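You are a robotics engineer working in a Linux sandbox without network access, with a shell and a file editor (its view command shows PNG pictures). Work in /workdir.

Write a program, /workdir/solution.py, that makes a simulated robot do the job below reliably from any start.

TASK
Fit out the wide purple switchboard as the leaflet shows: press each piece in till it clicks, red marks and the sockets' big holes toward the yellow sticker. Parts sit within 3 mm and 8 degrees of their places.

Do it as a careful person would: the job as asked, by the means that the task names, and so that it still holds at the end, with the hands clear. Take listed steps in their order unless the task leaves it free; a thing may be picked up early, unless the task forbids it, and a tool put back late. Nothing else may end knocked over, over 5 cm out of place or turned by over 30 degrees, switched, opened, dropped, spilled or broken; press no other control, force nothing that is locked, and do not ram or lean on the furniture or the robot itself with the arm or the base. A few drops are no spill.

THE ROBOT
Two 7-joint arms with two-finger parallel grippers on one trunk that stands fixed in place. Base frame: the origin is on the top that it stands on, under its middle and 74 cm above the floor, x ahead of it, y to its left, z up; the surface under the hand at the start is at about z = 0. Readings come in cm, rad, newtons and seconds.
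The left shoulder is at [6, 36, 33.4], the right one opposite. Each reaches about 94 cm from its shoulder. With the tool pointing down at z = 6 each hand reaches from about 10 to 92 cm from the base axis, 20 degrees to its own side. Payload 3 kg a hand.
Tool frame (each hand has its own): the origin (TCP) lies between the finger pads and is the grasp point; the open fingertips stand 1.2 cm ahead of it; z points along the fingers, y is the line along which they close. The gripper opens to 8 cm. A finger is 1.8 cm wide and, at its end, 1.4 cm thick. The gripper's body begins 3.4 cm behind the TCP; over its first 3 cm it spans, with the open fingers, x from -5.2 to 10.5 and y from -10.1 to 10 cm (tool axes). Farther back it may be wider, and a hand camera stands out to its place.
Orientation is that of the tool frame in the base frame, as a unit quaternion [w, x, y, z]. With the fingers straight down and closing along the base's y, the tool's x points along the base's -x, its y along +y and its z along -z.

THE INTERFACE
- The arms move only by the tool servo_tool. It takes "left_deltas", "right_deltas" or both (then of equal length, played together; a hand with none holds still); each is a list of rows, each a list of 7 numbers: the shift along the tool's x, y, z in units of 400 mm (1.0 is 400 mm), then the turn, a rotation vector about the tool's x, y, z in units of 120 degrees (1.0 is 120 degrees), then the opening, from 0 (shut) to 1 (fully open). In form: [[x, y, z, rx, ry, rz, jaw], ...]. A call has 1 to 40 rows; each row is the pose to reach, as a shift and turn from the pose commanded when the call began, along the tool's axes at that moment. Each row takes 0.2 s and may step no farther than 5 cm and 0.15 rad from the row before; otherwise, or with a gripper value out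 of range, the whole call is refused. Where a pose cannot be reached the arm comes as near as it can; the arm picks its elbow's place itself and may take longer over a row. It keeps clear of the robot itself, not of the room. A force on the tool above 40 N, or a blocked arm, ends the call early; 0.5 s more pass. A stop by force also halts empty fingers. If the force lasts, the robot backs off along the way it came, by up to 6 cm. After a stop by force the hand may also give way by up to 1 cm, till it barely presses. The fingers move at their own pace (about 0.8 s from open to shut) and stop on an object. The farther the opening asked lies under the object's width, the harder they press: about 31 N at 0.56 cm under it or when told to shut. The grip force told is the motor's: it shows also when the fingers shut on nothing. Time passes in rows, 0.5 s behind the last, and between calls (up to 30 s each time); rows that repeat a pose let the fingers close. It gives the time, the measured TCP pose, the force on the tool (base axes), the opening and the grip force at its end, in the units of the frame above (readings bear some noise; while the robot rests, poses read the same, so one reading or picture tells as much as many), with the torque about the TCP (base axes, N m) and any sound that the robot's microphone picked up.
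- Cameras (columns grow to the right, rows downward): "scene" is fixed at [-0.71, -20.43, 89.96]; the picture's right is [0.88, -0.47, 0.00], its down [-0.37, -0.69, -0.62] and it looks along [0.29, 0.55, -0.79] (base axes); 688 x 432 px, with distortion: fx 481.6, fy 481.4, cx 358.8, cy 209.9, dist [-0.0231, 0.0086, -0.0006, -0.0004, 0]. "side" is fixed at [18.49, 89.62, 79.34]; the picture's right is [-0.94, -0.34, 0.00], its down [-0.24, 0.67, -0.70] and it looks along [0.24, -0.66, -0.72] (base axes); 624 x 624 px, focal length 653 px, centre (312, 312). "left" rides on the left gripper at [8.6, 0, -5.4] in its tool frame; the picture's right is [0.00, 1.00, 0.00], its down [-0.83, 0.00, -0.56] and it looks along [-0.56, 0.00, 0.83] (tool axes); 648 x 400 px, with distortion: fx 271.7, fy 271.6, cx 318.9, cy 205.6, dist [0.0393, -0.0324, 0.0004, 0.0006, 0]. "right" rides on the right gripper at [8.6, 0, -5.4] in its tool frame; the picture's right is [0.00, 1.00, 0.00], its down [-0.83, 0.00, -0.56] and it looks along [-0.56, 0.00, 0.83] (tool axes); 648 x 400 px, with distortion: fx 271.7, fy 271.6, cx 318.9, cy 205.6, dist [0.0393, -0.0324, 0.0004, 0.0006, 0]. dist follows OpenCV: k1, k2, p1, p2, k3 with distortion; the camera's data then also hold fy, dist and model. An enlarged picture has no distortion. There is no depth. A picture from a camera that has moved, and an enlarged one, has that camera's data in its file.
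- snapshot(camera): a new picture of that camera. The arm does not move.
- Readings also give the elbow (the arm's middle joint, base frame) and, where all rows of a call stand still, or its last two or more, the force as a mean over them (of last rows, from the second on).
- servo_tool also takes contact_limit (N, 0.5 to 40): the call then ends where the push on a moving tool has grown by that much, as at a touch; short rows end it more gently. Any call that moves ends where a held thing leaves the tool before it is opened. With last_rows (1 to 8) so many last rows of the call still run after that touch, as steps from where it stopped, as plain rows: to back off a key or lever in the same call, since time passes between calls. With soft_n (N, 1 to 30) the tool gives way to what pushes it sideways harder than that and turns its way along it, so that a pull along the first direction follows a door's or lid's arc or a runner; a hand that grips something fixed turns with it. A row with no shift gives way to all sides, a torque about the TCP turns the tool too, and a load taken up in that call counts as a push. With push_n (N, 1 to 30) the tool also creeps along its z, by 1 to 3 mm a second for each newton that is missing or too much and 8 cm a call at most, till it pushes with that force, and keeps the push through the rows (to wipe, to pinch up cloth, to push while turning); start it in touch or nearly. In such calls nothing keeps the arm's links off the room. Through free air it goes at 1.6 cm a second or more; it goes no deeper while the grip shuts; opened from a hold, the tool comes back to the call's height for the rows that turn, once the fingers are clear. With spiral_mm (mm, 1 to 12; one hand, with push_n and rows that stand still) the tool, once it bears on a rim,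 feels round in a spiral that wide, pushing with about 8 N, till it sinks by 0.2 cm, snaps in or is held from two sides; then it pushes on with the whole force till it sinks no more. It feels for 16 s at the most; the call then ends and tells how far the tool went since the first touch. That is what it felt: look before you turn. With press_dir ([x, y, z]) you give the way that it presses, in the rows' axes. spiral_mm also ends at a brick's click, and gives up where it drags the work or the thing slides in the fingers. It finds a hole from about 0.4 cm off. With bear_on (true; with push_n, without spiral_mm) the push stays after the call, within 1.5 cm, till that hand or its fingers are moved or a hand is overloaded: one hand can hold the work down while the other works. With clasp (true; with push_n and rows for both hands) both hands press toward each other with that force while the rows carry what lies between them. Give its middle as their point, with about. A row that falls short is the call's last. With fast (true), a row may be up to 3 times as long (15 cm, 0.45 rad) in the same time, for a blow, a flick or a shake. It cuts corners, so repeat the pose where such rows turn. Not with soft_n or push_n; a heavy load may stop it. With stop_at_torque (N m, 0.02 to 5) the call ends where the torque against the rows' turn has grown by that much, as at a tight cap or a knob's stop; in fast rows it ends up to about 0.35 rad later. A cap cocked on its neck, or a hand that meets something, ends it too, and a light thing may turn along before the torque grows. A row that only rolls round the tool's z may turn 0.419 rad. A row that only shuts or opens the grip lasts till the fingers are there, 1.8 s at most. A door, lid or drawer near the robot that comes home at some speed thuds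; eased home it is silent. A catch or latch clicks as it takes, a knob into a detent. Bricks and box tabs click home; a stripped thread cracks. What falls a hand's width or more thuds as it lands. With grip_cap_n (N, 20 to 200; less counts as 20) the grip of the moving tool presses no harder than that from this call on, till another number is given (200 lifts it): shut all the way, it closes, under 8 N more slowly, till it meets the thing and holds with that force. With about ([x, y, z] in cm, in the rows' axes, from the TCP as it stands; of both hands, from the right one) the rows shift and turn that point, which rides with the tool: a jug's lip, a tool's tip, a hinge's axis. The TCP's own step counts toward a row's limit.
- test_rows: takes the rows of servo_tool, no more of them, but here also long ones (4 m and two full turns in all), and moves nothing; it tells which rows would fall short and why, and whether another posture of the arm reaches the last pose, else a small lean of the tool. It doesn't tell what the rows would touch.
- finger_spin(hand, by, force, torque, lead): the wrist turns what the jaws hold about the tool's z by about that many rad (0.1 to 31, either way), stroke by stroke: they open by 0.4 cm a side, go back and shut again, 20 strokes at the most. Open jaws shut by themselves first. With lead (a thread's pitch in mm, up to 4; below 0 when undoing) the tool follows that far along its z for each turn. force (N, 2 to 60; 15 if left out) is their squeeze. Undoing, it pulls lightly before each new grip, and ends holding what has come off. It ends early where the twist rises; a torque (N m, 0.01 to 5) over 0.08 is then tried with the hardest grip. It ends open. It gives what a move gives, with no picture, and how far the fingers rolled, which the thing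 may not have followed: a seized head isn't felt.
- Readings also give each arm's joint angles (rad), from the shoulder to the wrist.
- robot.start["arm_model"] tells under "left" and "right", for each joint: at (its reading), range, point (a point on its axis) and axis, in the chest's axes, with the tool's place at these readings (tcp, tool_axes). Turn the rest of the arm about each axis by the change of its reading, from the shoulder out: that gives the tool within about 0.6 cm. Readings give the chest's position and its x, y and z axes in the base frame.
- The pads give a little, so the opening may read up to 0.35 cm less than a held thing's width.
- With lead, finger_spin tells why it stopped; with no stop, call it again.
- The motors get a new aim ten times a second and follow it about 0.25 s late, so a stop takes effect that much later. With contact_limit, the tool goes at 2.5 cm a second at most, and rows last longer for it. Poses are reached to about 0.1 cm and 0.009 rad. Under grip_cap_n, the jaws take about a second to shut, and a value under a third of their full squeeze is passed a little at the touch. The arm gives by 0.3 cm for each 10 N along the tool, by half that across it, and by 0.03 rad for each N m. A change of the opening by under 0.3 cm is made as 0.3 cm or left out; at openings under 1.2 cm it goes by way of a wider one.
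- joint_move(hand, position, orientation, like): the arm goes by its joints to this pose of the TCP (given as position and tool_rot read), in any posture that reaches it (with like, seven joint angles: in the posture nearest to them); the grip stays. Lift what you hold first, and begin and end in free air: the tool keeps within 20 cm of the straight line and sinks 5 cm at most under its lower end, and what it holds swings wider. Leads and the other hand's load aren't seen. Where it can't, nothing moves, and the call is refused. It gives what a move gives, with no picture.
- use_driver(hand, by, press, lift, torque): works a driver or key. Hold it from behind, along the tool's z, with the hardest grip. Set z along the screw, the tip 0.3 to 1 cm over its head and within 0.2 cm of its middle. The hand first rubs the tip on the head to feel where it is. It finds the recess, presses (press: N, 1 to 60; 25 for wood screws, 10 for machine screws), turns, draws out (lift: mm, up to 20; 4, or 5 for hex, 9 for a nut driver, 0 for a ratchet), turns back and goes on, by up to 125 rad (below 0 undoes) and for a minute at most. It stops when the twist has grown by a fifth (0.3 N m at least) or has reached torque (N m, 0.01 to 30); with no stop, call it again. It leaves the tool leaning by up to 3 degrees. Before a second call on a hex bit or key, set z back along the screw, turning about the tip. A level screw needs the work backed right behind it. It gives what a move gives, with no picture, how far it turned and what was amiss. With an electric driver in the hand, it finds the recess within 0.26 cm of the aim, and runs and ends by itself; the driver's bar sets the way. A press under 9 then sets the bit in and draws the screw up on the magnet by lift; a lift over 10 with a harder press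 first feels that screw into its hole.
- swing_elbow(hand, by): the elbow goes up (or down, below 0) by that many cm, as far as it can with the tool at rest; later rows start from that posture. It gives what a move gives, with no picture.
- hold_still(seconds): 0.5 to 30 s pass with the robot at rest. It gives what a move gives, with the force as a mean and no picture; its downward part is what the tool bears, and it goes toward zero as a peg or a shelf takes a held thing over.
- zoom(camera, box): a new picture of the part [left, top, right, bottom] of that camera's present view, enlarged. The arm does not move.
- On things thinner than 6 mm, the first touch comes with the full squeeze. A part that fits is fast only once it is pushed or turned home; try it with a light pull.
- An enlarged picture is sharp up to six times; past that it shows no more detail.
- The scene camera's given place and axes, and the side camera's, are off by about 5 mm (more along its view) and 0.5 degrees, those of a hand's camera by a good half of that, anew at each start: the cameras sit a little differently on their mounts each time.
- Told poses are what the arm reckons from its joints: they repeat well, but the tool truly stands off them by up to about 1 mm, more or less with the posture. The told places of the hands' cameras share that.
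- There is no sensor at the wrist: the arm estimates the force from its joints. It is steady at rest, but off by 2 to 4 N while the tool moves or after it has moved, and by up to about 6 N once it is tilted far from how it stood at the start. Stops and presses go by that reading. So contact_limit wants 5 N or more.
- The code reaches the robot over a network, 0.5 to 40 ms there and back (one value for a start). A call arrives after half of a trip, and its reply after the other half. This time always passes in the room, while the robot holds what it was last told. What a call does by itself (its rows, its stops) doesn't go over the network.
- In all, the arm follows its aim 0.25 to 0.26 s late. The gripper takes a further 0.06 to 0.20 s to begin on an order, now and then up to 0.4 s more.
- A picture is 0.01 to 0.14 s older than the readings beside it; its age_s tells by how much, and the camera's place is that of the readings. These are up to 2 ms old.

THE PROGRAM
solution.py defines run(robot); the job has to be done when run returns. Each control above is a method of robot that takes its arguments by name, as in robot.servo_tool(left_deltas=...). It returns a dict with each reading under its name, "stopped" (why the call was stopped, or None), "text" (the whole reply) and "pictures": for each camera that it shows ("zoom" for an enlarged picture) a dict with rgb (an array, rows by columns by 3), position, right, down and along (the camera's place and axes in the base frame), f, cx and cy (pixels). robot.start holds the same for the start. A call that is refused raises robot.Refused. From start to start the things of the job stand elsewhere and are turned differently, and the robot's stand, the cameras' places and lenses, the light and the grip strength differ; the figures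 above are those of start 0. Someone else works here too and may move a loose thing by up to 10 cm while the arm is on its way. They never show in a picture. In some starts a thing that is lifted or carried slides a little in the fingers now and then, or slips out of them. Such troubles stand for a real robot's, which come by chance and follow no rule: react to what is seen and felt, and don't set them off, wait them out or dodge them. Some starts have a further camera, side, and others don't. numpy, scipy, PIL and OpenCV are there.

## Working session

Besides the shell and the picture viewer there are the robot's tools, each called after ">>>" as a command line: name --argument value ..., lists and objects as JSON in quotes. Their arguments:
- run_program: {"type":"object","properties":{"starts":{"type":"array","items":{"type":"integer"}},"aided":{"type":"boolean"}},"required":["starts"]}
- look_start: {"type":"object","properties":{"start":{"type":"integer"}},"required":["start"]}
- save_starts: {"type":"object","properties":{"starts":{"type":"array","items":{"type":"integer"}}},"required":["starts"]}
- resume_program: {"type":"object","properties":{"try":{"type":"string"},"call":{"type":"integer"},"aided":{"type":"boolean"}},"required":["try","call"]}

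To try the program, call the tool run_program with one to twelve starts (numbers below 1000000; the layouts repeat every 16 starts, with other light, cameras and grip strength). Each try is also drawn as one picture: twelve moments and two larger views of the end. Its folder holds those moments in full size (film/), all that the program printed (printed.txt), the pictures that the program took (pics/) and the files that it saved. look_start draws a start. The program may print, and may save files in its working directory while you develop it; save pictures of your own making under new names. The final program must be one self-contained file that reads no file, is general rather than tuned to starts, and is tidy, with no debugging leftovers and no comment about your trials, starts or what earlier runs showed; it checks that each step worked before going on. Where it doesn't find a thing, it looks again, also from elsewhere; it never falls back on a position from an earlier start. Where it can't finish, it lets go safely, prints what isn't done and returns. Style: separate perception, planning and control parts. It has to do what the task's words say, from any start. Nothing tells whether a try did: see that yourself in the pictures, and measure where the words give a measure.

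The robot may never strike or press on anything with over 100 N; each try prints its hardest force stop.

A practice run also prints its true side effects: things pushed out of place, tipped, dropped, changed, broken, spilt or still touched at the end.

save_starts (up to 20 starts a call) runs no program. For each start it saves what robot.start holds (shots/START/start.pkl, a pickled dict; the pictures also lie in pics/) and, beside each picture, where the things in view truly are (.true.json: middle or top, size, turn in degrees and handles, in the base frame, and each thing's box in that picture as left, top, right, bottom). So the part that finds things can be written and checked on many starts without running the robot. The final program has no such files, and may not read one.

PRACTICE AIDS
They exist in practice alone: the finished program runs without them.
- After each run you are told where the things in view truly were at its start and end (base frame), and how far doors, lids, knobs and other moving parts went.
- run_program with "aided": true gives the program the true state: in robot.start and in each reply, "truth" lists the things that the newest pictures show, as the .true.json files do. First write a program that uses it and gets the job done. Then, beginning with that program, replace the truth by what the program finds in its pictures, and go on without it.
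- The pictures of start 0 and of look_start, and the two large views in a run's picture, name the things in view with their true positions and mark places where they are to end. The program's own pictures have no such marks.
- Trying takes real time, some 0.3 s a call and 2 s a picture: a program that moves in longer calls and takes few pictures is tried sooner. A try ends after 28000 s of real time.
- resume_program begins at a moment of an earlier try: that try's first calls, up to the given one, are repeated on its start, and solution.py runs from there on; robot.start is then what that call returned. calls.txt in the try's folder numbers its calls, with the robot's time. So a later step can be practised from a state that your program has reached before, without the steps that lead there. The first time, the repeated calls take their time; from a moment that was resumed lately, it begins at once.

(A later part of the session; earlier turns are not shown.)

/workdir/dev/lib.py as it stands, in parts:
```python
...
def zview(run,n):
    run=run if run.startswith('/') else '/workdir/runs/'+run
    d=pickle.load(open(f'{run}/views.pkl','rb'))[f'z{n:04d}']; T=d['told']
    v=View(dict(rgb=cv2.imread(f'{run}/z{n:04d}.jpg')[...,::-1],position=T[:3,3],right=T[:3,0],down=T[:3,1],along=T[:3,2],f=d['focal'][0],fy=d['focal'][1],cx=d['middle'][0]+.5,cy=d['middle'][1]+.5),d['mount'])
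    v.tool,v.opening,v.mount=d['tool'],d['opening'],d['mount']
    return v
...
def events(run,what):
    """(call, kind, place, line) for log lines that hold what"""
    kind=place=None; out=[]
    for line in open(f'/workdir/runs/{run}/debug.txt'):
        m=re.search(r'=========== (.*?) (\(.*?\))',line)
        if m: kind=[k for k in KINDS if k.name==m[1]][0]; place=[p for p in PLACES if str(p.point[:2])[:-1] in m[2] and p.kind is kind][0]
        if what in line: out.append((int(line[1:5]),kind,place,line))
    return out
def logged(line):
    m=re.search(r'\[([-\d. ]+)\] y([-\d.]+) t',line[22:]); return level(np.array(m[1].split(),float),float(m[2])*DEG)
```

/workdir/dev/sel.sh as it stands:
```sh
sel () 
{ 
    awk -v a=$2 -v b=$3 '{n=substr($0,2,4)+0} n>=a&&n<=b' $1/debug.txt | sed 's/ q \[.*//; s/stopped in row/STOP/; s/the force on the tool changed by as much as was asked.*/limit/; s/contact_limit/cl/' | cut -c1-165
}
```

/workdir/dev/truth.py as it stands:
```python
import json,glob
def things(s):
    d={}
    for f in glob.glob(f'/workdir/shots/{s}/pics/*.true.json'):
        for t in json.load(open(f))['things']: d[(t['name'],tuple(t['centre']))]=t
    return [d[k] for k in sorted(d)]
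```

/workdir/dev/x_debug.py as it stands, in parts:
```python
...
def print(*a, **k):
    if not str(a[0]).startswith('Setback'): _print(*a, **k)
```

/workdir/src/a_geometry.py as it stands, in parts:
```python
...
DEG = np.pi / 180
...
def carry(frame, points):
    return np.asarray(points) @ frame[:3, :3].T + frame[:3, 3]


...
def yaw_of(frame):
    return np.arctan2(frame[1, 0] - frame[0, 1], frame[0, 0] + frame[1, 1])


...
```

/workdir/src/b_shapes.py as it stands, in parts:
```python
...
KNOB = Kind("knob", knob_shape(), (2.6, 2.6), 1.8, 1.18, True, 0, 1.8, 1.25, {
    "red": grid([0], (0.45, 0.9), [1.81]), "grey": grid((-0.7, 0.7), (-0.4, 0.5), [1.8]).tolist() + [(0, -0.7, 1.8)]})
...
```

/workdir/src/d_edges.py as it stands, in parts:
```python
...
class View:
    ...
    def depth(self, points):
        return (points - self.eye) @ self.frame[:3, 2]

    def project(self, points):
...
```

```bash
cd /workdir/runs; for s in 0 6 7 12; do echo == $s; grep -E "SETBACK|REFUSED|search|part_astray|PRESS|find_leads|has_gone|Traceback" 028_start$s/debug.txt | cut -c1-200;  done; . ../dev/sel.sh; sel 027_start9 39 58; sel 027_start2 405 420
```

```text
== 0
[ 412 t 754.2 r  822] !!!!!! SETBACK the fuse does not click home
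[ 426 t 765.1 r  860] find_leads 0.53[42. 37.  6.] 0.53[42. 37.  6.] 0.16[42. 37.  6.] 0.14[41. 37.  6.] (16.6s)
[ 426 t 765.1 r  877] find_leads 0.62[42. 37.  6.] 0.62[42. 37.  6.] 0.31[41. 37.  6.] 0.18[43. 37.  6.] (16.4s)
[ 435 t 803.5 r  910] part_astray fuse near [42.06 36.84  5.93] views 4: [42.18 36.87  4.51] y86.5 t3.1 score 0.96 sup 1.00 (7.7s)
[ 435 t 803.5 r  910] search missing [] (48.7s)
[ 435 t 803.5 r  910] next_transfer =========== fuse (-10.8, 3, -0.95) left from [42.18 36.87  4.51] y86.5 t3.1 cost 1.1 grasp 0.0 w 1.8 p0 r0 sh0.0 PRESS (0.3s)
== 6
[  34 t  73.2 r  114] !!!!!! SETBACK the fingers met something beside the socket
[  47 t  83.4 r  151] find_leads 0.92[47.  4.  1.] 0.92[47.  4.  1.] 0.47[48.  4.  1.] 0.33[48.  5.  1.] (17.2s)
[  47 t  83.4 r  166] find_leads 0.92[47.  4.  1.] 0.92[47.  4.  1.] 0.92[47.  4.  1.] 0.92[47.  4.  1.] (14.0s)
[  58 t 127.4 r  206] part_astray socket near [47.37  3.53  1.04] views 4: [47.49  3.35 -0.13] y-104.2 t0.2 score 1.00 sup 1.00 (7.0s)
[  58 t 127.4 r  206] search missing [] (48.8s)
== 7
[  54 t 105.7 r  137] !!!!!! SETBACK the fingers did not close on the socket
[  70 t 123.5 r  181] find_leads 0.91[ 25. -13.   1.] 0.47[ 23. -14.   1.] 0.46[ 23. -14.   1.] 0.45[ 24. -41.   1.] (16.6s)
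[  70 t 123.5 r  195] find_leads 0.91[ 24. -13.   1.] 0.91[ 24. -13.   1.] 0.49[54. -5.  1.] 0.40[ 24. -13.   1.] (14.1s)
[  79 t 162.5 r  230] part_astray socket near [ 24.42 -12.96   0.92] views 4: [ 24.52 -12.92   0.01] y-55.5 t0.5 score 0.95 sup 0.99 (6.6s)
[  79 t 162.5 r  230] search missing [] (47.5s)
== 12
[ 122 t 239.0 r  279] !!!!!! SETBACK the fingers met something beside the fuse holder
[ 135 t 250.1 r  325] find_leads 0.94[37. -8.  1.] 0.76[36. -7.  1.] 0.63[48. -8.  1.] 0.59[48. -7.  1.] (23.6s)
[ 135 t 250.1 r  350] find_leads 0.87[37. -7.  1.] 0.60[32.  3.  6.] 0.60[32.  3.  6.] 0.60[32.  3.  6.] (24.3s)
[ 144 t 290.6 r  386] part_astray fuse holder near [36.56 -7.5   1.06] views 4: [36.59 -7.52 -0.  ] y41.3 t0.0 score 1.00 sup 1.00 (9.5s)
[ 144 t 290.6 r  386] search missing [] (68.0s)
[  39 t  70.4 r  136]       servo l 4  [43.47 15.96 14.05] F [ 0.9 -1.4 -1.3] o 6.16  
[  39 t  70.4 r  139] next_transfer =========== socket (1.8, 3, -1.25) left from [37.99 -8.26 -0.  ] y-89.9 t0.0 cost 2.9 grasp 2.0 w 5.4 p0 r0 sh0.0 STAGE [ 33. -12
[  40 t  74.7 r  143]       joint r 0  [ 46.27 -42.14  71.94] F [-1.2  0.1  1.8] o 8.01  
[  41 t  77.2 r  146]       joint l 0  [37.95 -6.19 14.01] F [ 1.4  0.4 -0.4] o 6.16  
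[  42 t  77.2 r  148] review socket [37.96 -8.27  0.  ] y-90.0 t0.0 (0.2s)
[  43 t  78.4 r  149]       servo l 1  [37.96 -6.2  13.99] F [ 1.5  0.  -0.2] o 6.55  
[  44 t  82.9 r  154]       servo l 20 {'cl': 12} [38.02 -6.17  4.82] F [-0.2 -1.5  0.3] o 6.55  
[  45 t  85.4 r  158]       servo l 10 {'cl': 12} [37.93 -6.19  1.87] F [1.4 1.9 1.8] o 6.55  
[  46 t  87.1 r  160]       servo l 1  [37.93 -6.2   1.88] F [1.4 1.8 2. ] o 5.29  
[  47 t  88.8 r  163]       servo l 6  [37.91 -6.09 13.95] F [-0.3 -0.9 -0.9] o 5.29  
[  48 t  89.8 r  165]       joint l 0  [32.88 -9.88 14.04] F [0.  0.7 1. ] o 5.29  
[  49 t  94.7 r  172]       servo l 20 {'cl': 12} [33.09 -9.94  5.28] F [ 1.  -0.4  2. ] o 5.29 STOP 20 (left hand): limit
[  49 t  94.7 r  172] !!!!!! SETBACK something is in the way of the left hand
[  50 t  96.0 r  174]       servo l 4  [32.77 -9.85 13.95] F [-0.1 -0.7 -0.7] o 5.29  
[  51 t  97.1 r  176]       joint l 0  [ 26.95 -15.89  14.04] F [ 1.7  0.4 -0.4] o 5.29  
[  52 t 102.0 r  183]       servo l 20 {'cl': 12} [ 27.07 -15.96   5.28] F [ 0.6 -0.7  1.9] o 5.29 STOP 20 (left hand): limit
[  52 t 102.0 r  183] !!!!!! SETBACK something is in the way of the left hand
[  53 t 103.4 r  186]       servo l 4  [ 26.97 -15.84  13.96] F [-0.6  0.  -1.5] o 5.29  
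[  54 t 108.2 r  192]       servo l 20 {'cl': 12} [ 26.97 -15.95   5.28] F [1.7 0.6 1.2] o 5.29 STOP 20 (left hand): limit
[  54 t 108.2 r  192] !!!!!! SETBACK something is in the way of the left hand
[  55 t 109.6 r  195]       servo l 4  [ 27.04 -15.86  13.96] F [ 0.1 -0.5 -1.1] o 5.29  
[  56 t 114.5 r  201]       servo l 20 {'cl': 12} [ 26.93 -15.89   5.26] F [0.3 0.3 1.6] o 5.29 STOP 20 (left hand): limit
[  56 t 114.5 r  201] !!!!!! SETBACK something is in the way of the left hand
[  57 t 115.5 r  204]       servo l 13 {'cl': 7} [ 26.94 -15.92   5.26] F [ 0.5 -0.3  1.2] o 5.29 STOP 3 (left hand): limit
[  58 t 116.5 r  205]       servo l 1  [ 26.94 -15.91   5.25] F [ 0.4 -0.3  0. ] o 6.27  
[ 405 t 797.7 r  931]       servo r 3  [40.   25.85 14.05] F [ 0.4  0.5 -1.9] o 3.2  
[ 405 t 797.7 r  933] next_transfer =========== fuse (-10.8, 3, -0.95) left from [24.64 47.53 -0.  ] y1.1 t0.0 cost 5.2 grasp 2.2 w 1.8 p45 r0 sh0.4 STAGE [33.  6.  
[ 406 t 801.8 r  935]       joint r 0  [54.77 11.14 48.77] F [ 0.3  1.2 -1.3] o 3.2  
[ 407 t 804.6 r  937]       joint r 0  [ 46.28 -42.09  71.89] F [ 0.6  1.2 -1.9] o 3.2  
[ 408 t 807.7 r  939]       joint l 0  [24.33 59.49 13.93] F [-0.6 -1.   0.5] o 6.79  
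[ 409 t 807.7 r  940] review fuse [24.67 47.5  -0.  ] y1.0 t0.0 (0.1s)
[ 410 t 809.0 r  940]       servo l 1  [24.38 59.5  13.95] F [-0.8 -0.5  0.5] o 2.52  
[ 411 t 817.1 r  945]       servo l 38 {'cl': 12} [24.67 50.29  4.78] F [-1.3 -0.3  0.3] o 2.52  
[ 412 t 819.8 r  947]       servo l 11 {'cl': 12} [24.61 48.09  2.64] F [-0.8  0.7 -0.8] o 2.52  
[ 413 t 820.8 r  948]       servo l 1  [24.61 48.1   2.65] F [-0.7  0.7 -0.7] o 1.75  
[ 414 t 822.5 r  950]       servo l 6  [24.59 50.22 13.95] F [ 0.9 -1.2  1. ] o 1.75  
[ 415 t 824.9 r  953]       joint l 0  [32.97  3.09 14.03] F [-1.4  1.2  0. ] o 1.75  
[ 416 t 829.7 r  957]       servo l 20 {'cl': 12} [33.06  3.34  5.26] F [-1.7  1.1 -0.4] o 1.75 STOP 20 (left hand): limit
[ 416 t 829.7 r  957] !!!!!! SETBACK something is in the way of the left hand
[ 417 t 831.1 r  959]       servo l 4  [33.03  3.28 14.02] F [-0.1  1.2  0.2] o 1.75  
[ 418 t 833.9 r  963]       joint l 0  [34.94  7.95 13.99] F [-1.  -0.5  1.7] o 1.75  
[ 419 t 838.4 r  969]       servo l 20 {'cl': 12} [34.95  7.93  4.7 ] F [-0.8  0.4  0.8] o 1.75  
[ 420 t 841.5 r  973]       servo l 11 {'cl': 7} [33.45  6.47  2.64] F [-0.6  1.2  4.2] o 1.75 STOP 11 (left hand): limit
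```

```bash
cd /workdir/runs; grep -E "^\[ +(45|48|49|52|57|58|59) " 027_start9/debug.txt | cut -c1-520; grep -E "^\[ +(415|416|418|419) " 027_start2/debug.txt | cut -c1-520; sed -n 49,58p 027_start9/calls.txt | cut -c1-400; ls 027_start9 | grep -v "^z"; ls 027_start9/film
```

```text
[  45 t  85.4 r  158]       servo l 10 {'contact_limit': 12} [37.93 -6.19  1.87] F [1.4 1.9 1.8] o 6.55   q [ 0.85  0.55  0.06  2.25 -0.09  0.35 -0.59]
[  48 t  89.8 r  165]       joint l 0  [32.88 -9.88 14.04] F [0.  0.7 1. ] o 5.29   q [ 0.94  0.26  0.1   2.29 -0.04  0.59 -0.47]
[  49 t  94.7 r  172]       servo l 20 {'contact_limit': 12} [33.09 -9.94  5.28] F [ 1.  -0.4  2. ] o 5.29 stopped in row 20 (left hand): the force on the tool changed by as much as was asked; the commanded pose now lies on the row's line, as far along as the tool got  q [ 0.94  0.47  0.09  2.26 -0.09  0.41 -0.44]
[  49 t  94.7 r  172] !!!!!! SETBACK something is in the way of the left hand
[  52 t 102.0 r  183]       servo l 20 {'contact_limit': 12} [ 27.07 -15.96   5.28] F [ 0.6 -0.7  1.9] o 5.29 stopped in row 20 (left hand): the force on the tool changed by as much as was asked; the commanded pose now lies on the row's line, as far along as the tool got  q [ 0.98  0.53  0.18  2.16 -0.2   0.47 -0.25]
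[  52 t 102.0 r  183] !!!!!! SETBACK something is in the way of the left hand
[  57 t 115.5 r  204]       servo l 13 {'contact_limit': 7} [ 26.94 -15.92   5.26] F [ 0.5 -0.3  1.2] o 5.29 stopped in row 3 (left hand): the force on the tool changed by as much as was asked; the commanded pose now lies on the row's line, as far along as the tool got  q [ 0.96  0.53  0.21  2.16 -0.22  0.47 -0.22]
[  58 t 116.5 r  205]       servo l 1  [ 26.94 -15.91   5.25] F [ 0.4 -0.3  0. ] o 6.27   q [ 0.96  0.53  0.21  2.16 -0.22  0.47 -0.22]
[  59 t 117.8 r  206]       servo l 4  [ 26.92 -15.83  14.02] F [ 1.1  0.6 -0.9] o 6.27   q [ 0.9   0.33  0.28  2.19 -0.14  0.64 -0.28]
[ 415 t 824.9 r  953]       joint l 0  [32.97  3.09 14.03] F [-1.4  1.2  0. ] o 1.75   q [ 0.57  0.4   0.49  2.13 -0.51  1.44 -0.19]
[ 416 t 829.7 r  957]       servo l 20 {'contact_limit': 12} [33.06  3.34  5.26] F [-1.7  1.1 -0.4] o 1.75 stopped in row 20 (left hand): the force on the tool changed by as much as was asked; the commanded pose now lies on the row's line, as far along as the tool got  q [ 0.6   0.59  0.43  2.11 -0.61  1.3  -0.09]
[ 416 t 829.7 r  957] !!!!!! SETBACK something is in the way of the left hand
[ 418 t 833.9 r  963]       joint l 0  [34.94  7.95 13.99] F [-1.  -0.5  1.7] o 1.75   q [-0.55  0.21  1.05  2.56  0.77  0.88  0.67]
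[ 419 t 838.4 r  969]       servo l 20 {'contact_limit': 12} [34.95  7.93  4.7 ] F [-0.8  0.4  0.8] o 1.75   q [-0.35  0.56  0.83  2.52  0.61  0.6   0.66]
49 94.7 s servo_tool
50 96.0 s servo_tool
51 97.1 s joint_move
52 102.0 s servo_tool
53 103.4 s servo_tool
54 108.2 s servo_tool
55 109.6 s servo_tool
56 114.5 s servo_tool
57 115.5 s servo_tool
58 116.5 s servo_tool
calls.txt
debug.txt
film
film.png
jumps.pkl
pics
printed.txt
solution.py
views.pkl
00_0s.png
01_42s.png
02_75s.png
03_102s.png
04_130s.png
05_192s.png
06_253s.png
07_318s.png
08_402s.png
09_497s.png
10_652s.png
11_779s.png
```

View /workdir/runs/027_start9/film.png

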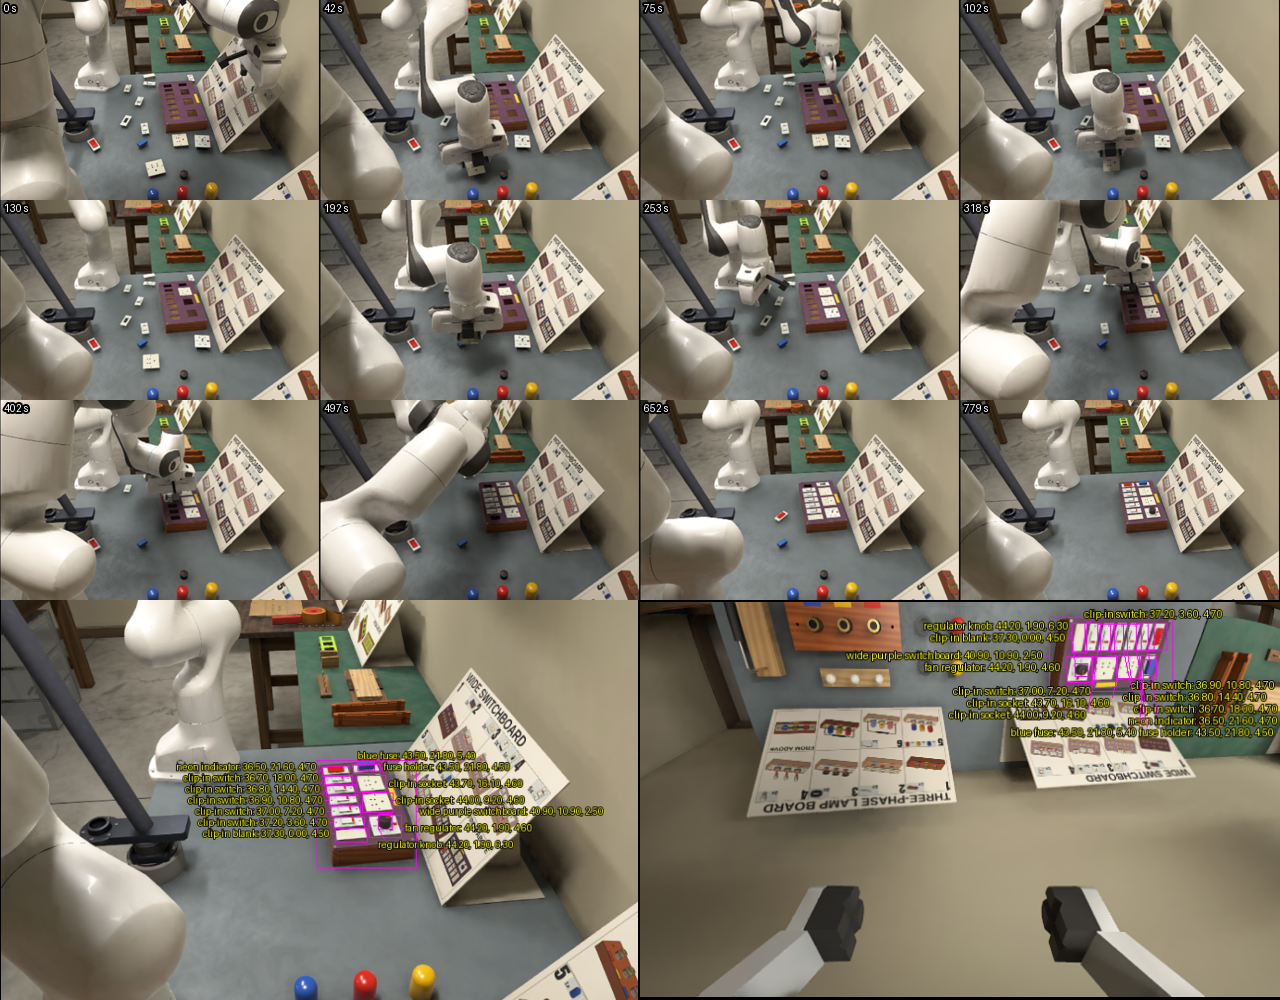

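View /workdir/runs/027_start9/film/03_102s.png

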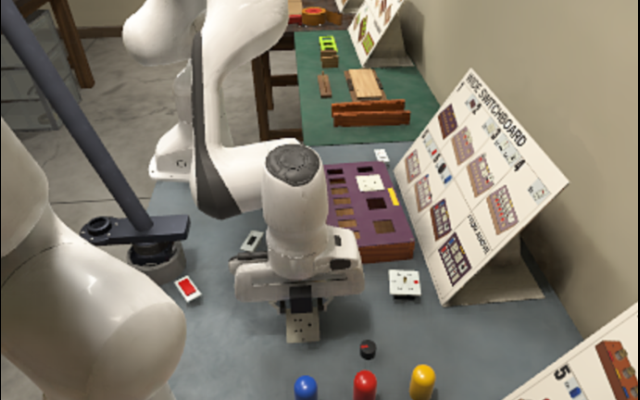

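```bash
cd /workdir; ls runs/027_start2/film; cat dev/lib.py; cat dev/base.py
```

```text
00_0s.png
01_50s.png
02_88s.png
03_116s.png
04_169s.png
05_210s.png
06_299s.png
07_377s.png
08_523s.png
09_652s.png
10_852s.png
11_910s.png
import glob,pickle,json,sys,time,os
for _f in sorted(glob.glob('/workdir/src/*.py')): exec(compile(open(_f).read(),_f,'exec'),globals())
np.set_printoptions(precision=3,suppress=True,linewidth=170)
def load(run,name):
    d=dict(pickle.load(open(f'/workdir/runs/{run}/log.pkl','rb'))[name]); d['rgb']=cv2.imread(f'/workdir/runs/{run}/{name}.png')[...,::-1]; return d
def loadpic(path):
    d={k:np.array(v) if isinstance(v,list) else v for k,v in json.load(open(path+'.json')).items()}; d['rgb']=cv2.imread(path+'.png')[...,::-1]; return d
def draw(view,items,path=None,gain=1.):
    im=np.clip(view.rgb[...,::-1]*gain,0,255).astype(np.uint8).copy()
    for it in items:
        o=Outline(it[0],it[1],view,it[2] if len(it)>2 else ())
        if not len(o.points): continue
        off,st=o.measure(.04)
        for u,f,s in zip(o.pixels,off,st):
            cv2.circle(im,(int(round(u[0]*16)),int(round(u[1]*16))),20,(0,255,0) if s>.3 and abs(f)<1 else (0,255,255) if s>.3 else (0,0,255),-1,cv2.LINE_AA,4)
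    if path: cv2.imwrite(path,im)
    return im
def desc(F): return f'{F[:3,3]} yaw {yaw_of(F)/DEG:.2f} tilt {tilt_of(F)/DEG:.2f}'
CAM=CAMERA
from truth import things
NAMES={'blue fuse':FUSE,'clip-in blank':BLANK,'clip-in socket':SOCKET,'clip-in switch':SWITCH,'fan regulator':REGULATOR,'fuse holder':HOLDER,'neon indicator':NEON,'regulator knob':KNOB}
def start_of(s): return pickle.load(open(f'/workdir/shots/{s}/start.pkl','rb'))
def leaflet_at(x,y,yaw): return level((x,y,0),yaw*DEG)@pose(-Y*9.65,rot(0,LEAFLET_SLOPE))
def true_world(s):
    w=World()
    for t in things(s):
        c=t['centre']
        if t['name'] in NAMES: w.loose.append(Part(NAMES[t['name']],level((*c[:2],0),t['yaw']*DEG)))
        elif t['name']=='wide purple switchboard': w.board=level((*c[:2],5),t['yaw']*DEG)
        elif t['name']=='switchboard leaflet': w.leaflets=[leaflet_at(*c[:2],t['yaw']),leaflet_at(c[0],c[1]-60,-90)]
    if not w.leaflets: w.leaflets=[leaflet_at(56.9,9.5,-90),leaflet_at(56.9,-50.5,-90)]
    return w
def survey_views(run,k):
    log=pickle.load(open(f'{run}/log.pkl','rb')); vs=[]
    for i in range(4):
        d=log[f'v{k}_{i}']; T=d['told']
        vs.append(View(dict(rgb=cv2.imread(f'{run}/v{k}_{i}.png')[...,::-1],position=T[:3,3],right=T[:3,0],down=T[:3,1],along=T[:3,2],f=d['focal'][0],fy=d['focal'][1],cx=d['middle'][0]+.5,cy=d['middle'][1]+.5),d['mount']))
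    return vs,[(d['tool'],finger_boxes(d['opening']))]
def zview(run,n):
    run=run if run.startswith('/') else '/workdir/runs/'+run
    d=pickle.load(open(f'{run}/views.pkl','rb'))[f'z{n:04d}']; T=d['told']
    v=View(dict(rgb=cv2.imread(f'{run}/z{n:04d}.jpg')[...,::-1],position=T[:3,3],right=T[:3,0],down=T[:3,1],along=T[:3,2],f=d['focal'][0],fy=d['focal'][1],cx=d['middle'][0]+.5,cy=d['middle'][1]+.5),d['mount'])
    v.tool,v.opening,v.mount=d['tool'],d['opening'],d['mount']
    return v
def big(view,items,box,k,path,gain=1.3):
    x0,y0,x1,y1=box
    im=cv2.resize(np.clip(view.rgb[y0:y1,x0:x1,::-1]*gain,0,255).astype(np.uint8),None,fx=k,fy=k,interpolation=cv2.INTER_CUBIC)
    for (shape,frame),col in zip(items,((0,255,0),(0,0,255),(255,255,0))):
        for u in Outline(shape,frame,view).pixels:
            u=(u-(x0,y0)+.5)*k-.5; cv2.circle(im,(int(round(u[0]*16)),int(round(u[1]*16))),24,col,-1,cv2.LINE_AA,4)
    cv2.imwrite(path,im)
import re
def events(run,what):
    """(call, kind, place, line) for log lines that hold what"""
    kind=place=None; out=[]
    for line in open(f'/workdir/runs/{run}/debug.txt'):
        m=re.search(r'=========== (.*?) (\(.*?\))',line)
        if m: kind=[k for k in KINDS if k.name==m[1]][0]; place=[p for p in PLACES if str(p.point[:2])[:-1] in m[2] and p.kind is kind][0]
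        if what in line: out.append((int(line[1:5]),kind,place,line))
    return out
def logged(line):
    m=re.search(r'\[([-\d. ]+)\] y([-\d.]+) t',line[22:]); return level(np.array(m[1].split(),float),float(m[2])*DEG)
import numpy as np, cv2, time, pickle
from scipy.spatial.transform import Rotation as Rot
np.set_printoptions(precision=3,suppress=True,linewidth=160)
def R_of(q): return Rot.from_quat([q[1],q[2],q[3],q[0]]).as_matrix()
def Rz(a): return Rot.from_euler('z',a,degrees=True).as_matrix()
def Ry(a): return Rot.from_euler('y',a,degrees=True).as_matrix()
def Rx(a): return Rot.from_euler('x',a,degrees=True).as_matrix()
def down(yaw,pitch=0):
    return Rz(yaw)@Ry(pitch)@np.diag([-1.,1,-1])
class X:
    def __init__(s,robot):
        s.robot=robot; s.r=robot.start; s.jaw={h:min(1,s.r[h+'_opening']/8) for h in('left','right')}; s.log={}
    def pose(s,h): return np.array(s.r[h+'_position']),R_of(s.r[h+'_tool_rot'])
    def show(s,h,tag=''):
        r=s.r
        extra=[l for l in r['text'].split('\n') if not l.startswith(('left','right','chest','time'))]
        print(tag,h,'t',r['time'],r[h+'_position'],r[h+'_tool_rot'],'F',r[h+'_wrist_force'],'T',r[h+'_wrist_torque'],'open',r[h+'_opening'],r[h+'_gripper_force'],'q',r[h+'_joint angles'],r['stopped'],extra)
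    def move(s,h,p=None,R=None,jaw=None,step=3.,hold=2,**kw):
        p0,R0=s.pose(h); p=p0 if p is None else np.array(p,float); R=R0 if R is None else R
        if jaw is not None: s.jaw[h]=jaw
        d=R0.T@(p-p0); rv=Rot.from_matrix(R0.T@R).as_rotvec()
        n=int(max(np.linalg.norm(d)/step,np.linalg.norm(rv)/.13))+1
        rows=[[*(d*min(k,n)/n/40),*(rv*min(k,n)/n/np.radians(120)),s.jaw[h]] for k in range(1,n+1+hold)]
        s.r=s.robot.servo_tool(**{h+'_deltas':[[float(v) for v in x] for x in rows]},**kw)
        s.show(h,'move' if np.linalg.norm(s.pose(h)[0]-p)<.3 else 'SHORT')
        return s.r
    def keep(s,name,p,h):
        cv2.imwrite(name+'.png',p['rgb'][...,::-1])
        d={k:v for k,v in p.items() if k!='rgb'}
        d['poses']={h:s.pose(h) for h in('left','right')}; d['cam']=h
        s.log[name]=d; pickle.dump(s.log,open('log.pkl','wb'))
    def snap(s,c,name):
        r=s.robot.snapshot(camera=c); s.keep(name,r['pictures'][c],c); return r['pictures'][c]
    def zoom(s,c,box,name):
        r=s.robot.zoom(camera=c,box=[int(v) for v in box]); s.keep(name,r['pictures']['zoom'],c); return r['pictures']['zoom']
    def zoom_at(s,c,P,size,name):
        if c in('left','right'):
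            p,R=s.pose(c); C=p+R@[8.6,0,-5.4]; M=np.array([[0,1,0],[-.8274,0,-.5616],[-.5616,0,.8274]])@R.T; f,cx,cy,W,H=271.7,318.9,205.6,648,400
        else:
            q=s.robot.start['pictures'][c]; C=q['position']; M=np.array([q['right'],q['down'],q['along']]); f,cx,cy=q['f'],q['cx'],q['cy']; H,W=q['rgb'].shape[:2]
        v=M@(np.array(P)-C); u=f*v[0]/v[2]+cx; w=f*v[1]/v[2]+cy; hh=f*size/2/v[2]; hw=hh*W/H
        return s.zoom(c,[max(0,u-hw),max(0,w-hh),min(W,u+hw),min(H,w+hh)],name)
    def lookpose(s,P,yaw,elev,dist):
        # camera looks at P from elevation elev
        R=down(yaw,elev-55.83)
        along=R@[-.5616,0,.8274]
        return np.array(P)-along*dist-R@[8.6,0,-5.4],R
```

View /workdir/runs/027_start2/film.png

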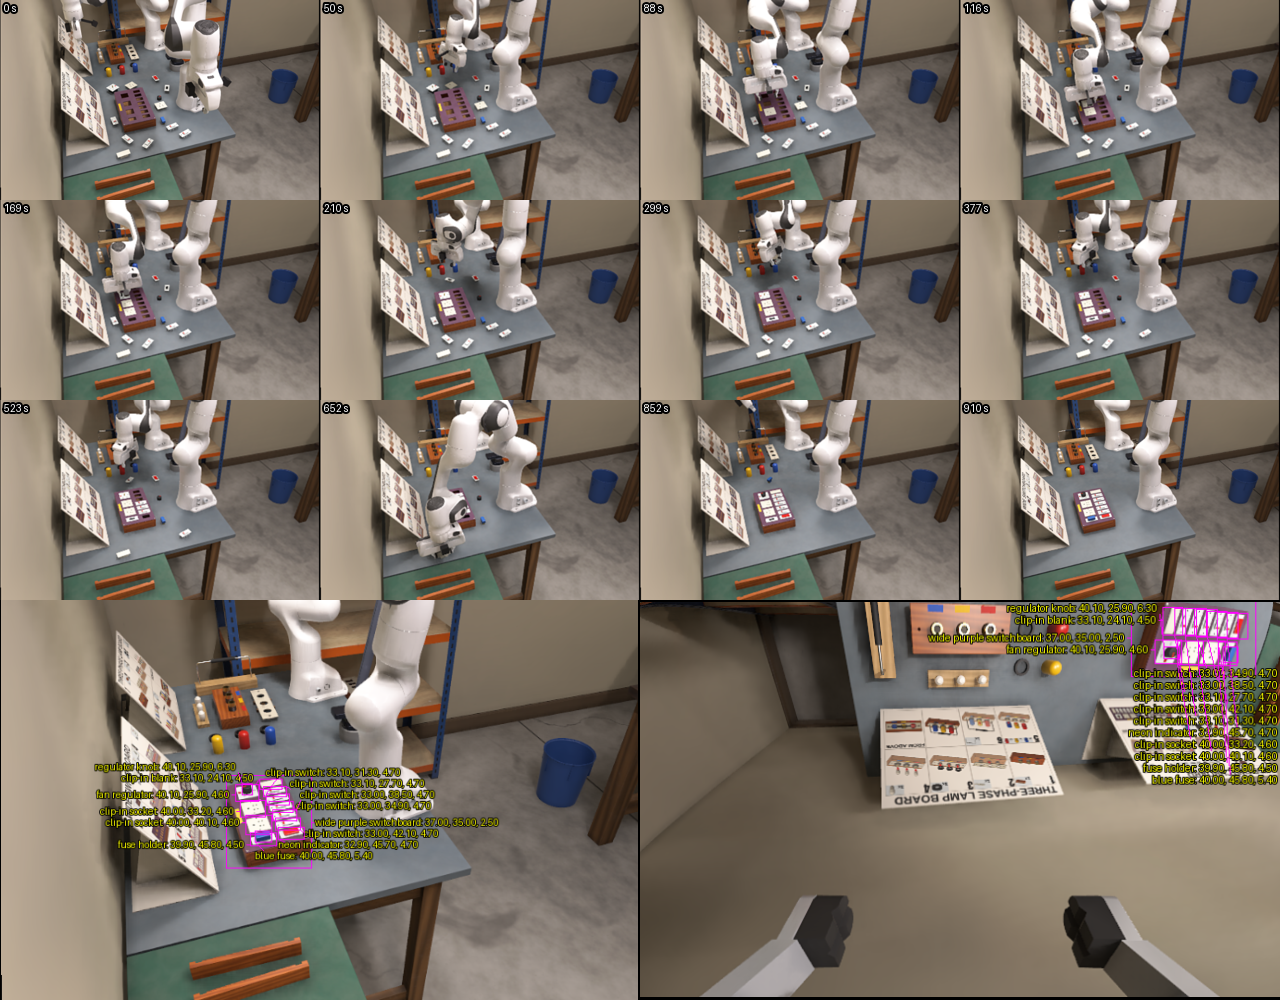

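```bash
cd /workdir/runs; for r in 027_start4:-3 027_start9:5 027_start5:4 027_start2:3 028_start0:2 028_start6:0 028_start7:4 028_start12:-1; do echo "== $r"; awk '/=========== knob/{p=1} /=========== fuse \(/{p=0} p' ${r%:*}/debug.txt | grep -E "=====|review|part_in_hand|part_in_place|board_tracked|sight_held" | cut -c22-150 | tail -12 | grep -v "^ *board_tracked.*zzz"; done 2>&1 | head -110
```

```text
== 027_start4:-3
 next_transfer =========== knob (9.1, 3, 0.37) right from [14.59  7.03 -0.  ] y35.2 t0.0 cost 1.8 grasp 0.0 w 2.6 p0 r0 sh0.0 dir
 review knob [14.79  7.04 -0.  ] y34.6 t0.0 (0.2s)
 part_in_hand [35.16  0.63 12.18] y-85.9 t0.7 sup 0.87 n 76 (0.1s)
 sight_held hold [-0.13 -0.01  1.84] moved [-0.13 -0.01  0.11] turn [-0.25  0.11 -3.16] (0.1s)
 part_in_hand [34.93  0.57  7.13] y-89.0 t0.6 sup 0.93 n 81 (0.1s)
 sight_held hold [-0.15 -0.01  1.85] moved [-0.02  0.    0.01] turn [ 0.05 -0.49 -0.22] (0.1s)
 board_tracked [31.78  9.53  4.98] y-89.0 t0.2 sup 0.97 n 296 (0.0s)
 board_tracked [31.78  9.5   4.98] y-89.0 t0.2 sup 0.97 n 202 (0.0s)
 part_in_place [34.97  0.46  5.37] y-89.2 t0.4 sup 0.95 n 79 (0.1s)
 board_tracked [31.78  9.51  4.97] y-89.0 t0.2 sup 0.97 n 236 (0.1s)
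 part_in_place [34.96  0.47  5.26] y-89.1 t0.2 sup 0.97 n 65 (0.1s)
== 027_start9:5
 sight_held hold [-0.1  0.   1.8] moved [ 0.05  0.   -0.03] turn [ 0.14  0.05 -7.49] (0.1s)
 board_tracked [40.92 10.94  5.04] y-88.2 t0.2 sup 0.84 n 166 (0.0s)
 part_in_hand [44.19  2.05  7.13] y-92.8 t0.2 sup 0.80 n 70 (0.1s)
 sight_held hold [-0.1  0.   1.8] moved [ 0.01 -0.   -0.01] turn [-0.02 -0.01  5.  ] (0.1s)
 board_tracked [40.94 10.97  5.04] y-88.2 t0.2 sup 0.82 n 156 (0.0s)
 part_in_hand [44.26  1.9   7.1 ] y-89.9 t0.6 sup 0.84 n 74 (0.1s)
 sight_held hold [-0.11  0.    1.8 ] moved [-0.01 -0.    0.01] turn [-0.04 -0.24  1.47] (0.1s)
 board_tracked [40.91 10.95  5.03] y-88.2 t0.2 sup 0.83 n 161 (0.0s)
 board_tracked [40.95 10.95  5.03] y-88.2 t0.2 sup 0.82 n 158 (0.1s)
 part_in_place [44.24  1.93  5.49] y-86.0 t0.1 sup 0.93 n 82 (0.1s)
 board_tracked [40.9  10.97  5.03] y-88.2 t0.2 sup 0.84 n 166 (0.0s)
 part_in_place [44.2   1.96  5.39] y-86.8 t0.5 sup 0.89 n 59 (0.1s)
== 027_start5:4
 next_transfer =========== knob (9.1, 3, 0.37) right from [16.85 12.   -0.  ] y100.1 t0.0 cost 1.3 grasp 0.0 w 2.6 p0 r0 sh0.0 di
 review knob [16.88 12.05 -0.  ] y98.7 t0.0 (0.2s)
 part_in_hand [39.94 10.39 12.04] y-91.3 t0.3 sup 0.88 n 78 (0.0s)
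 sight_held hold [-0.09 -0.01  1.91] moved [-0.09 -0.01  0.18] turn [-0.03 -0.26  1.82] (0.1s)
 part_in_hand [39.8  10.49  7.18] y-88.7 t0.6 sup 0.91 n 80 (0.1s)
 sight_held hold [-0.07 -0.01  1.89] moved [ 0.03 -0.   -0.02] turn [-0.04 -0.34 -0.59] (0.1s)
 board_tracked [36.66 19.58  4.92] y-89.5 t0.2 sup 0.87 n 181 (0.1s)
 board_tracked [36.66 19.59  4.92] y-89.5 t0.2 sup 0.87 n 175 (0.0s)
 part_in_place [39.77 10.51  5.39] y-87.4 t0.3 sup 0.91 n 80 (0.1s)
 board_tracked [36.65 19.59  4.9 ] y-89.5 t0.3 sup 0.89 n 201 (0.0s)
 part_in_place [39.74 10.51  5.26] y-86.5 t0.1 sup 0.96 n 65 (0.1s)
== 027_start2:3
 next_transfer =========== knob (9.1, 3, 0.37) right from [20.85 28.31 -0.  ] y118.3 t0.0 cost 2.2 grasp 0.0 w 2.6 p0 r0 sh0.0 di
 review knob [20.91 28.42 -0.  ] y119.8 t0.0 (0.1s)
 part_in_hand [40.12 25.89 12.21] y-93.5 t0.4 sup 0.81 n 71 (0.1s)
 sight_held hold [-0.13 -0.    1.76] moved [-0.13 -0.    0.03] turn [-0.09  0.17  3.97] (0.1s)
 part_in_hand [39.94 26.02  7.17] y-90.1 t0.1 sup 0.87 n 76 (0.1s)
 sight_held hold [-0.1   0.    1.76] moved [ 0.02  0.   -0.  ] turn [0.11 0.03 0.54] (0.1s)
 board_tracked [36.96 34.98  4.97] y-89.6 t0.1 sup 0.86 n 198 (0.0s)
 board_tracked [36.94 34.96  4.97] y-89.5 t0.1 sup 0.86 n 178 (0.1s)
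 part_in_place [40.04 25.89  5.41] y-88.4 t0.4 sup 0.83 n 73 (0.1s)
 board_tracked [36.99 35.06  4.95] y-89.5 t0.1 sup 0.89 n 216 (0.0s)
 part_in_place [40.07 25.97  5.28] y-88.9 t0.2 sup 0.86 n 58 (0.1s)
== 028_start0:2
 part_in_hand [41.03 16.92 12.13] y-96.1 t0.5 sup 0.80 n 70 (0.0s)
 sight_held hold [-0.08 -0.01  1.83] moved [-0.08 -0.01  0.1 ] turn [-0.19  0.54  2.36] (0.1s)
 part_in_hand [41.19 16.99  7.25] y-90.8 t0.8 sup 0.80 n 71 (0.1s)
 sight_held hold [-0.06 -0.    1.82] moved [ 0.01  0.   -0.01] turn [ 0.12  0.28 -2.8 ] (0.1s)
 board_tracked [38.66 26.16  4.96] y-93.5 t0.1 sup 0.89 n 205 (0.1s)
 part_in_hand [41.06 16.89  6.97] y-95.8 t0.2 sup 0.84 n 73 (0.1s)
 sight_held hold [-0.05 -0.01  1.82] moved [ 0.01 -0.   -0.01] turn [0.   0.04 2.18] (0.1s)
 board_tracked [38.66 26.16  4.96] y-93.5 t0.1 sup 0.89 n 195 (0.1s)
 board_tracked [38.67 26.15  4.96] y-93.4 t0.1 sup 0.90 n 163 (0.0s)
 part_in_place [41.1  16.89  5.4 ] y-93.0 t0.3 sup 0.81 n 71 (0.1s)
 board_tracked [38.69 26.15  4.95] y-93.4 t0.1 sup 0.89 n 172 (0.0s)
 part_in_place [41.13 16.88  5.29] y-93.1 t0.2 sup 0.85 n 57 (0.1s)
== 028_start6:0
 next_transfer =========== knob (9.1, 3, 0.37) right from [16.59 19.61 -0.  ] y-111.0 t0.0 cost 1.1 grasp 0.0 w 2.6 p0 r0 sh0.0 d
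 review knob [16.64 19.55 -0.  ] y-110.4 t0.0 (0.2s)
 part_in_hand [41.05 15.96 12.16] y-93.2 t0.9 sup 0.89 n 78 (0.0s)
 sight_held hold [ 0.04 -0.01  1.82] moved [ 0.04 -0.01  0.09] turn [-0.09  0.62  1.42] (0.1s)
 part_in_hand [40.88 15.99  7.19] y-91.0 t0.3 sup 0.91 n 79 (0.1s)
 sight_held hold [ 0.05 -0.01  1.81] moved [ 0.01  0.   -0.01] turn [ 0.13  0.05 -0.53] (0.1s)
 board_tracked [38.11 25.16  4.94] y-91.6 t0.1 sup 0.96 n 283 (0.1s)
 board_tracked [38.1  25.16  4.92] y-91.6 t0.1 sup 0.98 n 217 (0.1s)
 part_in_place [40.85 15.99  5.41] y-90.0 t0.1 sup 0.79 n 70 (0.1s)
 board_tracked [38.09 25.16  4.91] y-91.6 t0.1 sup 0.98 n 235 (0.1s)
 part_in_place [40.85 15.99  5.27] y-90.0 t0.2 sup 0.81 n 54 (0.1s)
== 028_start7:4
 next_transfer =========== knob (9.1, 3, 0.37) left from [ 14.16 -18.6   -0.  ] y-124.1 t0.0 cost 0.7 grasp 0.0 w 2.6 p0 r0 sh0.0
 review knob [ 14.21 -18.59  -0.  ] y-124.2 t0.0 (0.1s)
 part_in_hand [37.52  4.16 12.14] y-92.1 t0.8 sup 0.93 n 81 (0.1s)
 sight_held hold [-0.07 -0.    1.88] moved [-0.07 -0.    0.15] turn [-0.11 -0.69  1.1 ] (0.1s)
 part_in_hand [37.62  4.43  7.36] y-92.3 t0.3 sup 0.91 n 80 (0.1s)
 sight_held hold [-0.05 -0.    1.87] moved [ 0.02 -0.   -0.01] turn [-0.06  0.08  1.05] (0.1s)
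 board_tracked [34.74 13.48  5.01] y-90.9 t0.1 sup 0.97 n 222 (0.0s)
 board_tracked [34.77 13.5   5.03] y-91.0 t0.1 sup 0.92 n 212 (0.1s)
 part_in_place [37.62  4.33  5.51] y-90.5 t0.2 sup 0.99 n 87 (0.1s)
 board_tracked [34.74 13.49  5.01] y-91.0 t0.1 sup 0.97 n 226 (0.1s)
 part_in_place [37.59  4.33  5.39] y-90.1 t0.2 sup 1.00 n 68 (0.1s)
== 028_start12:-1
 next_transfer =========== knob (9.1, 3, 0.37) left from [ 24.04 -14.8   -0.  ] y25.8 t0.0 cost 1.1 grasp 0.0 w 2.6 p0 r0 sh0.0 d
 review knob [ 24.09 -14.82  -0.  ] y28.2 t0.0 (0.1s)
 part_in_hand [33.66  2.39 12.1 ] y-92.9 t0.5 sup 0.89 n 78 (0.1s)
 sight_held hold [-0.07  0.    1.92] moved [-0.07  0.    0.19] turn [ 0.05  0.21 -1.36] (0.1s)
 part_in_hand [33.53  2.35  7.23] y-94.6 t0.4 sup 0.91 n 80 (0.1s)
 sight_held hold [-0.07  0.    1.93] moved [-0.01  0.    0.01] turn [0.01 0.04 0.63] (0.1s)
 board_tracked [31.26 11.64  4.97] y-94.3 t0.1 sup 0.94 n 316 (0.1s)
 board_tracked [31.25 11.62  4.97] y-94.3 t0.1 sup 0.94 n 167 (0.1s)
 part_in_place [33.55  2.34  5.43] y-94.0 t0.3 sup 0.89 n 78 (0.1s)
 board_tracked [31.23 11.63  4.96] y-94.3 t0.1 sup 0.96 n 193 (0.1s)
 part_in_place [33.54  2.35  5.29] y-94.2 t0.1 sup 0.91 n 61 (0.1s)
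```

```bash
cd /workdir/dev; cat > kn.py <<'E'
from lib import *
RUNS={'027_start4':-92,'027_start9':-83,'027_start5':-86,'027_start2':-86,'028_start0':-91,'028_start6':-91,'028_start7':-87,'028_start12':-95}
tiles=[]
for run,true in RUNS.items():
    row=[]
    for what in ('part_in_hand','part_in_place'):
        n,k,pl,line=[e for e in events(run,what) if e[1] is KNOB][-1]
        v=zview(run,n); F=logged(line)
        c=v.project(carry(F,Z*1.8)); s=v.focal[0]/v.depth(carry(F,Z*1.8)); h=int(1.7*s)
        x,y=int(c[0]),int(c[1]); print(run,what,n,'px/cm',round(s,1),v.size,'true',true,'est',round(yaw_of(F)/DEG,1))
        im=cv2.copyMakeBorder(v.rgb[...,::-1].astype(np.uint8),200,200,200,200,cv2.BORDER_CONSTANT)[y-h+200:y+h+200,x-h+200:x+h+200]
        row.append(cv2.resize(np.clip(im*1.5,0,255).astype(np.uint8),(300,300),interpolation=cv2.INTER_CUBIC))
    tiles.append(np.hstack(row))
cv2.imwrite('/tmp/a.png',np.vstack([np.hstack(tiles[i:i+2]) for i in range(0,8,2)]))
E
python3 kn.py
```

```text
027_start4 part_in_hand 355 px/cm 31.9 [648 398] true -92 est -89.0
027_start4 part_in_place 364 px/cm 29.5 [648 398] true -92 est -89.1
027_start9 part_in_hand 383 px/cm 42.7 [648 398] true -83 est -89.9
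027_start9 part_in_place 392 px/cm 42.8 [648 398] true -83 est -86.8
027_start5 part_in_hand 298 px/cm 38.0 [648 398] true -86 est -88.7
027_start5 part_in_place 307 px/cm 34.1 [648 398] true -86 est -86.5
027_start2 part_in_hand 395 px/cm 34.1 [648 398] true -86 est -90.1
027_start2 part_in_place 404 px/cm 30.1 [648 398] true -86 est -88.9
028_start0 part_in_hand 369 px/cm 36.9 [648 398] true -91 est -95.8
028_start0 part_in_place 378 px/cm 33.7 [648 398] true -91 est -93.1
028_start6 part_in_hand 432 px/cm 37.7 [648 398] true -91 est -91.0
028_start6 part_in_place 441 px/cm 34.2 [648 398] true -91 est -90.0
028_start7 part_in_hand 371 px/cm 37.0 [648 398] true -87 est -92.3
028_start7 part_in_place 380 px/cm 34.0 [648 398] true -87 est -90.1
028_start12 part_in_hand 408 px/cm 31.5 [648 398] true -95 est -94.6
028_start12 part_in_place 418 px/cm 29.7 [648 398] true -95 est -94.2
```

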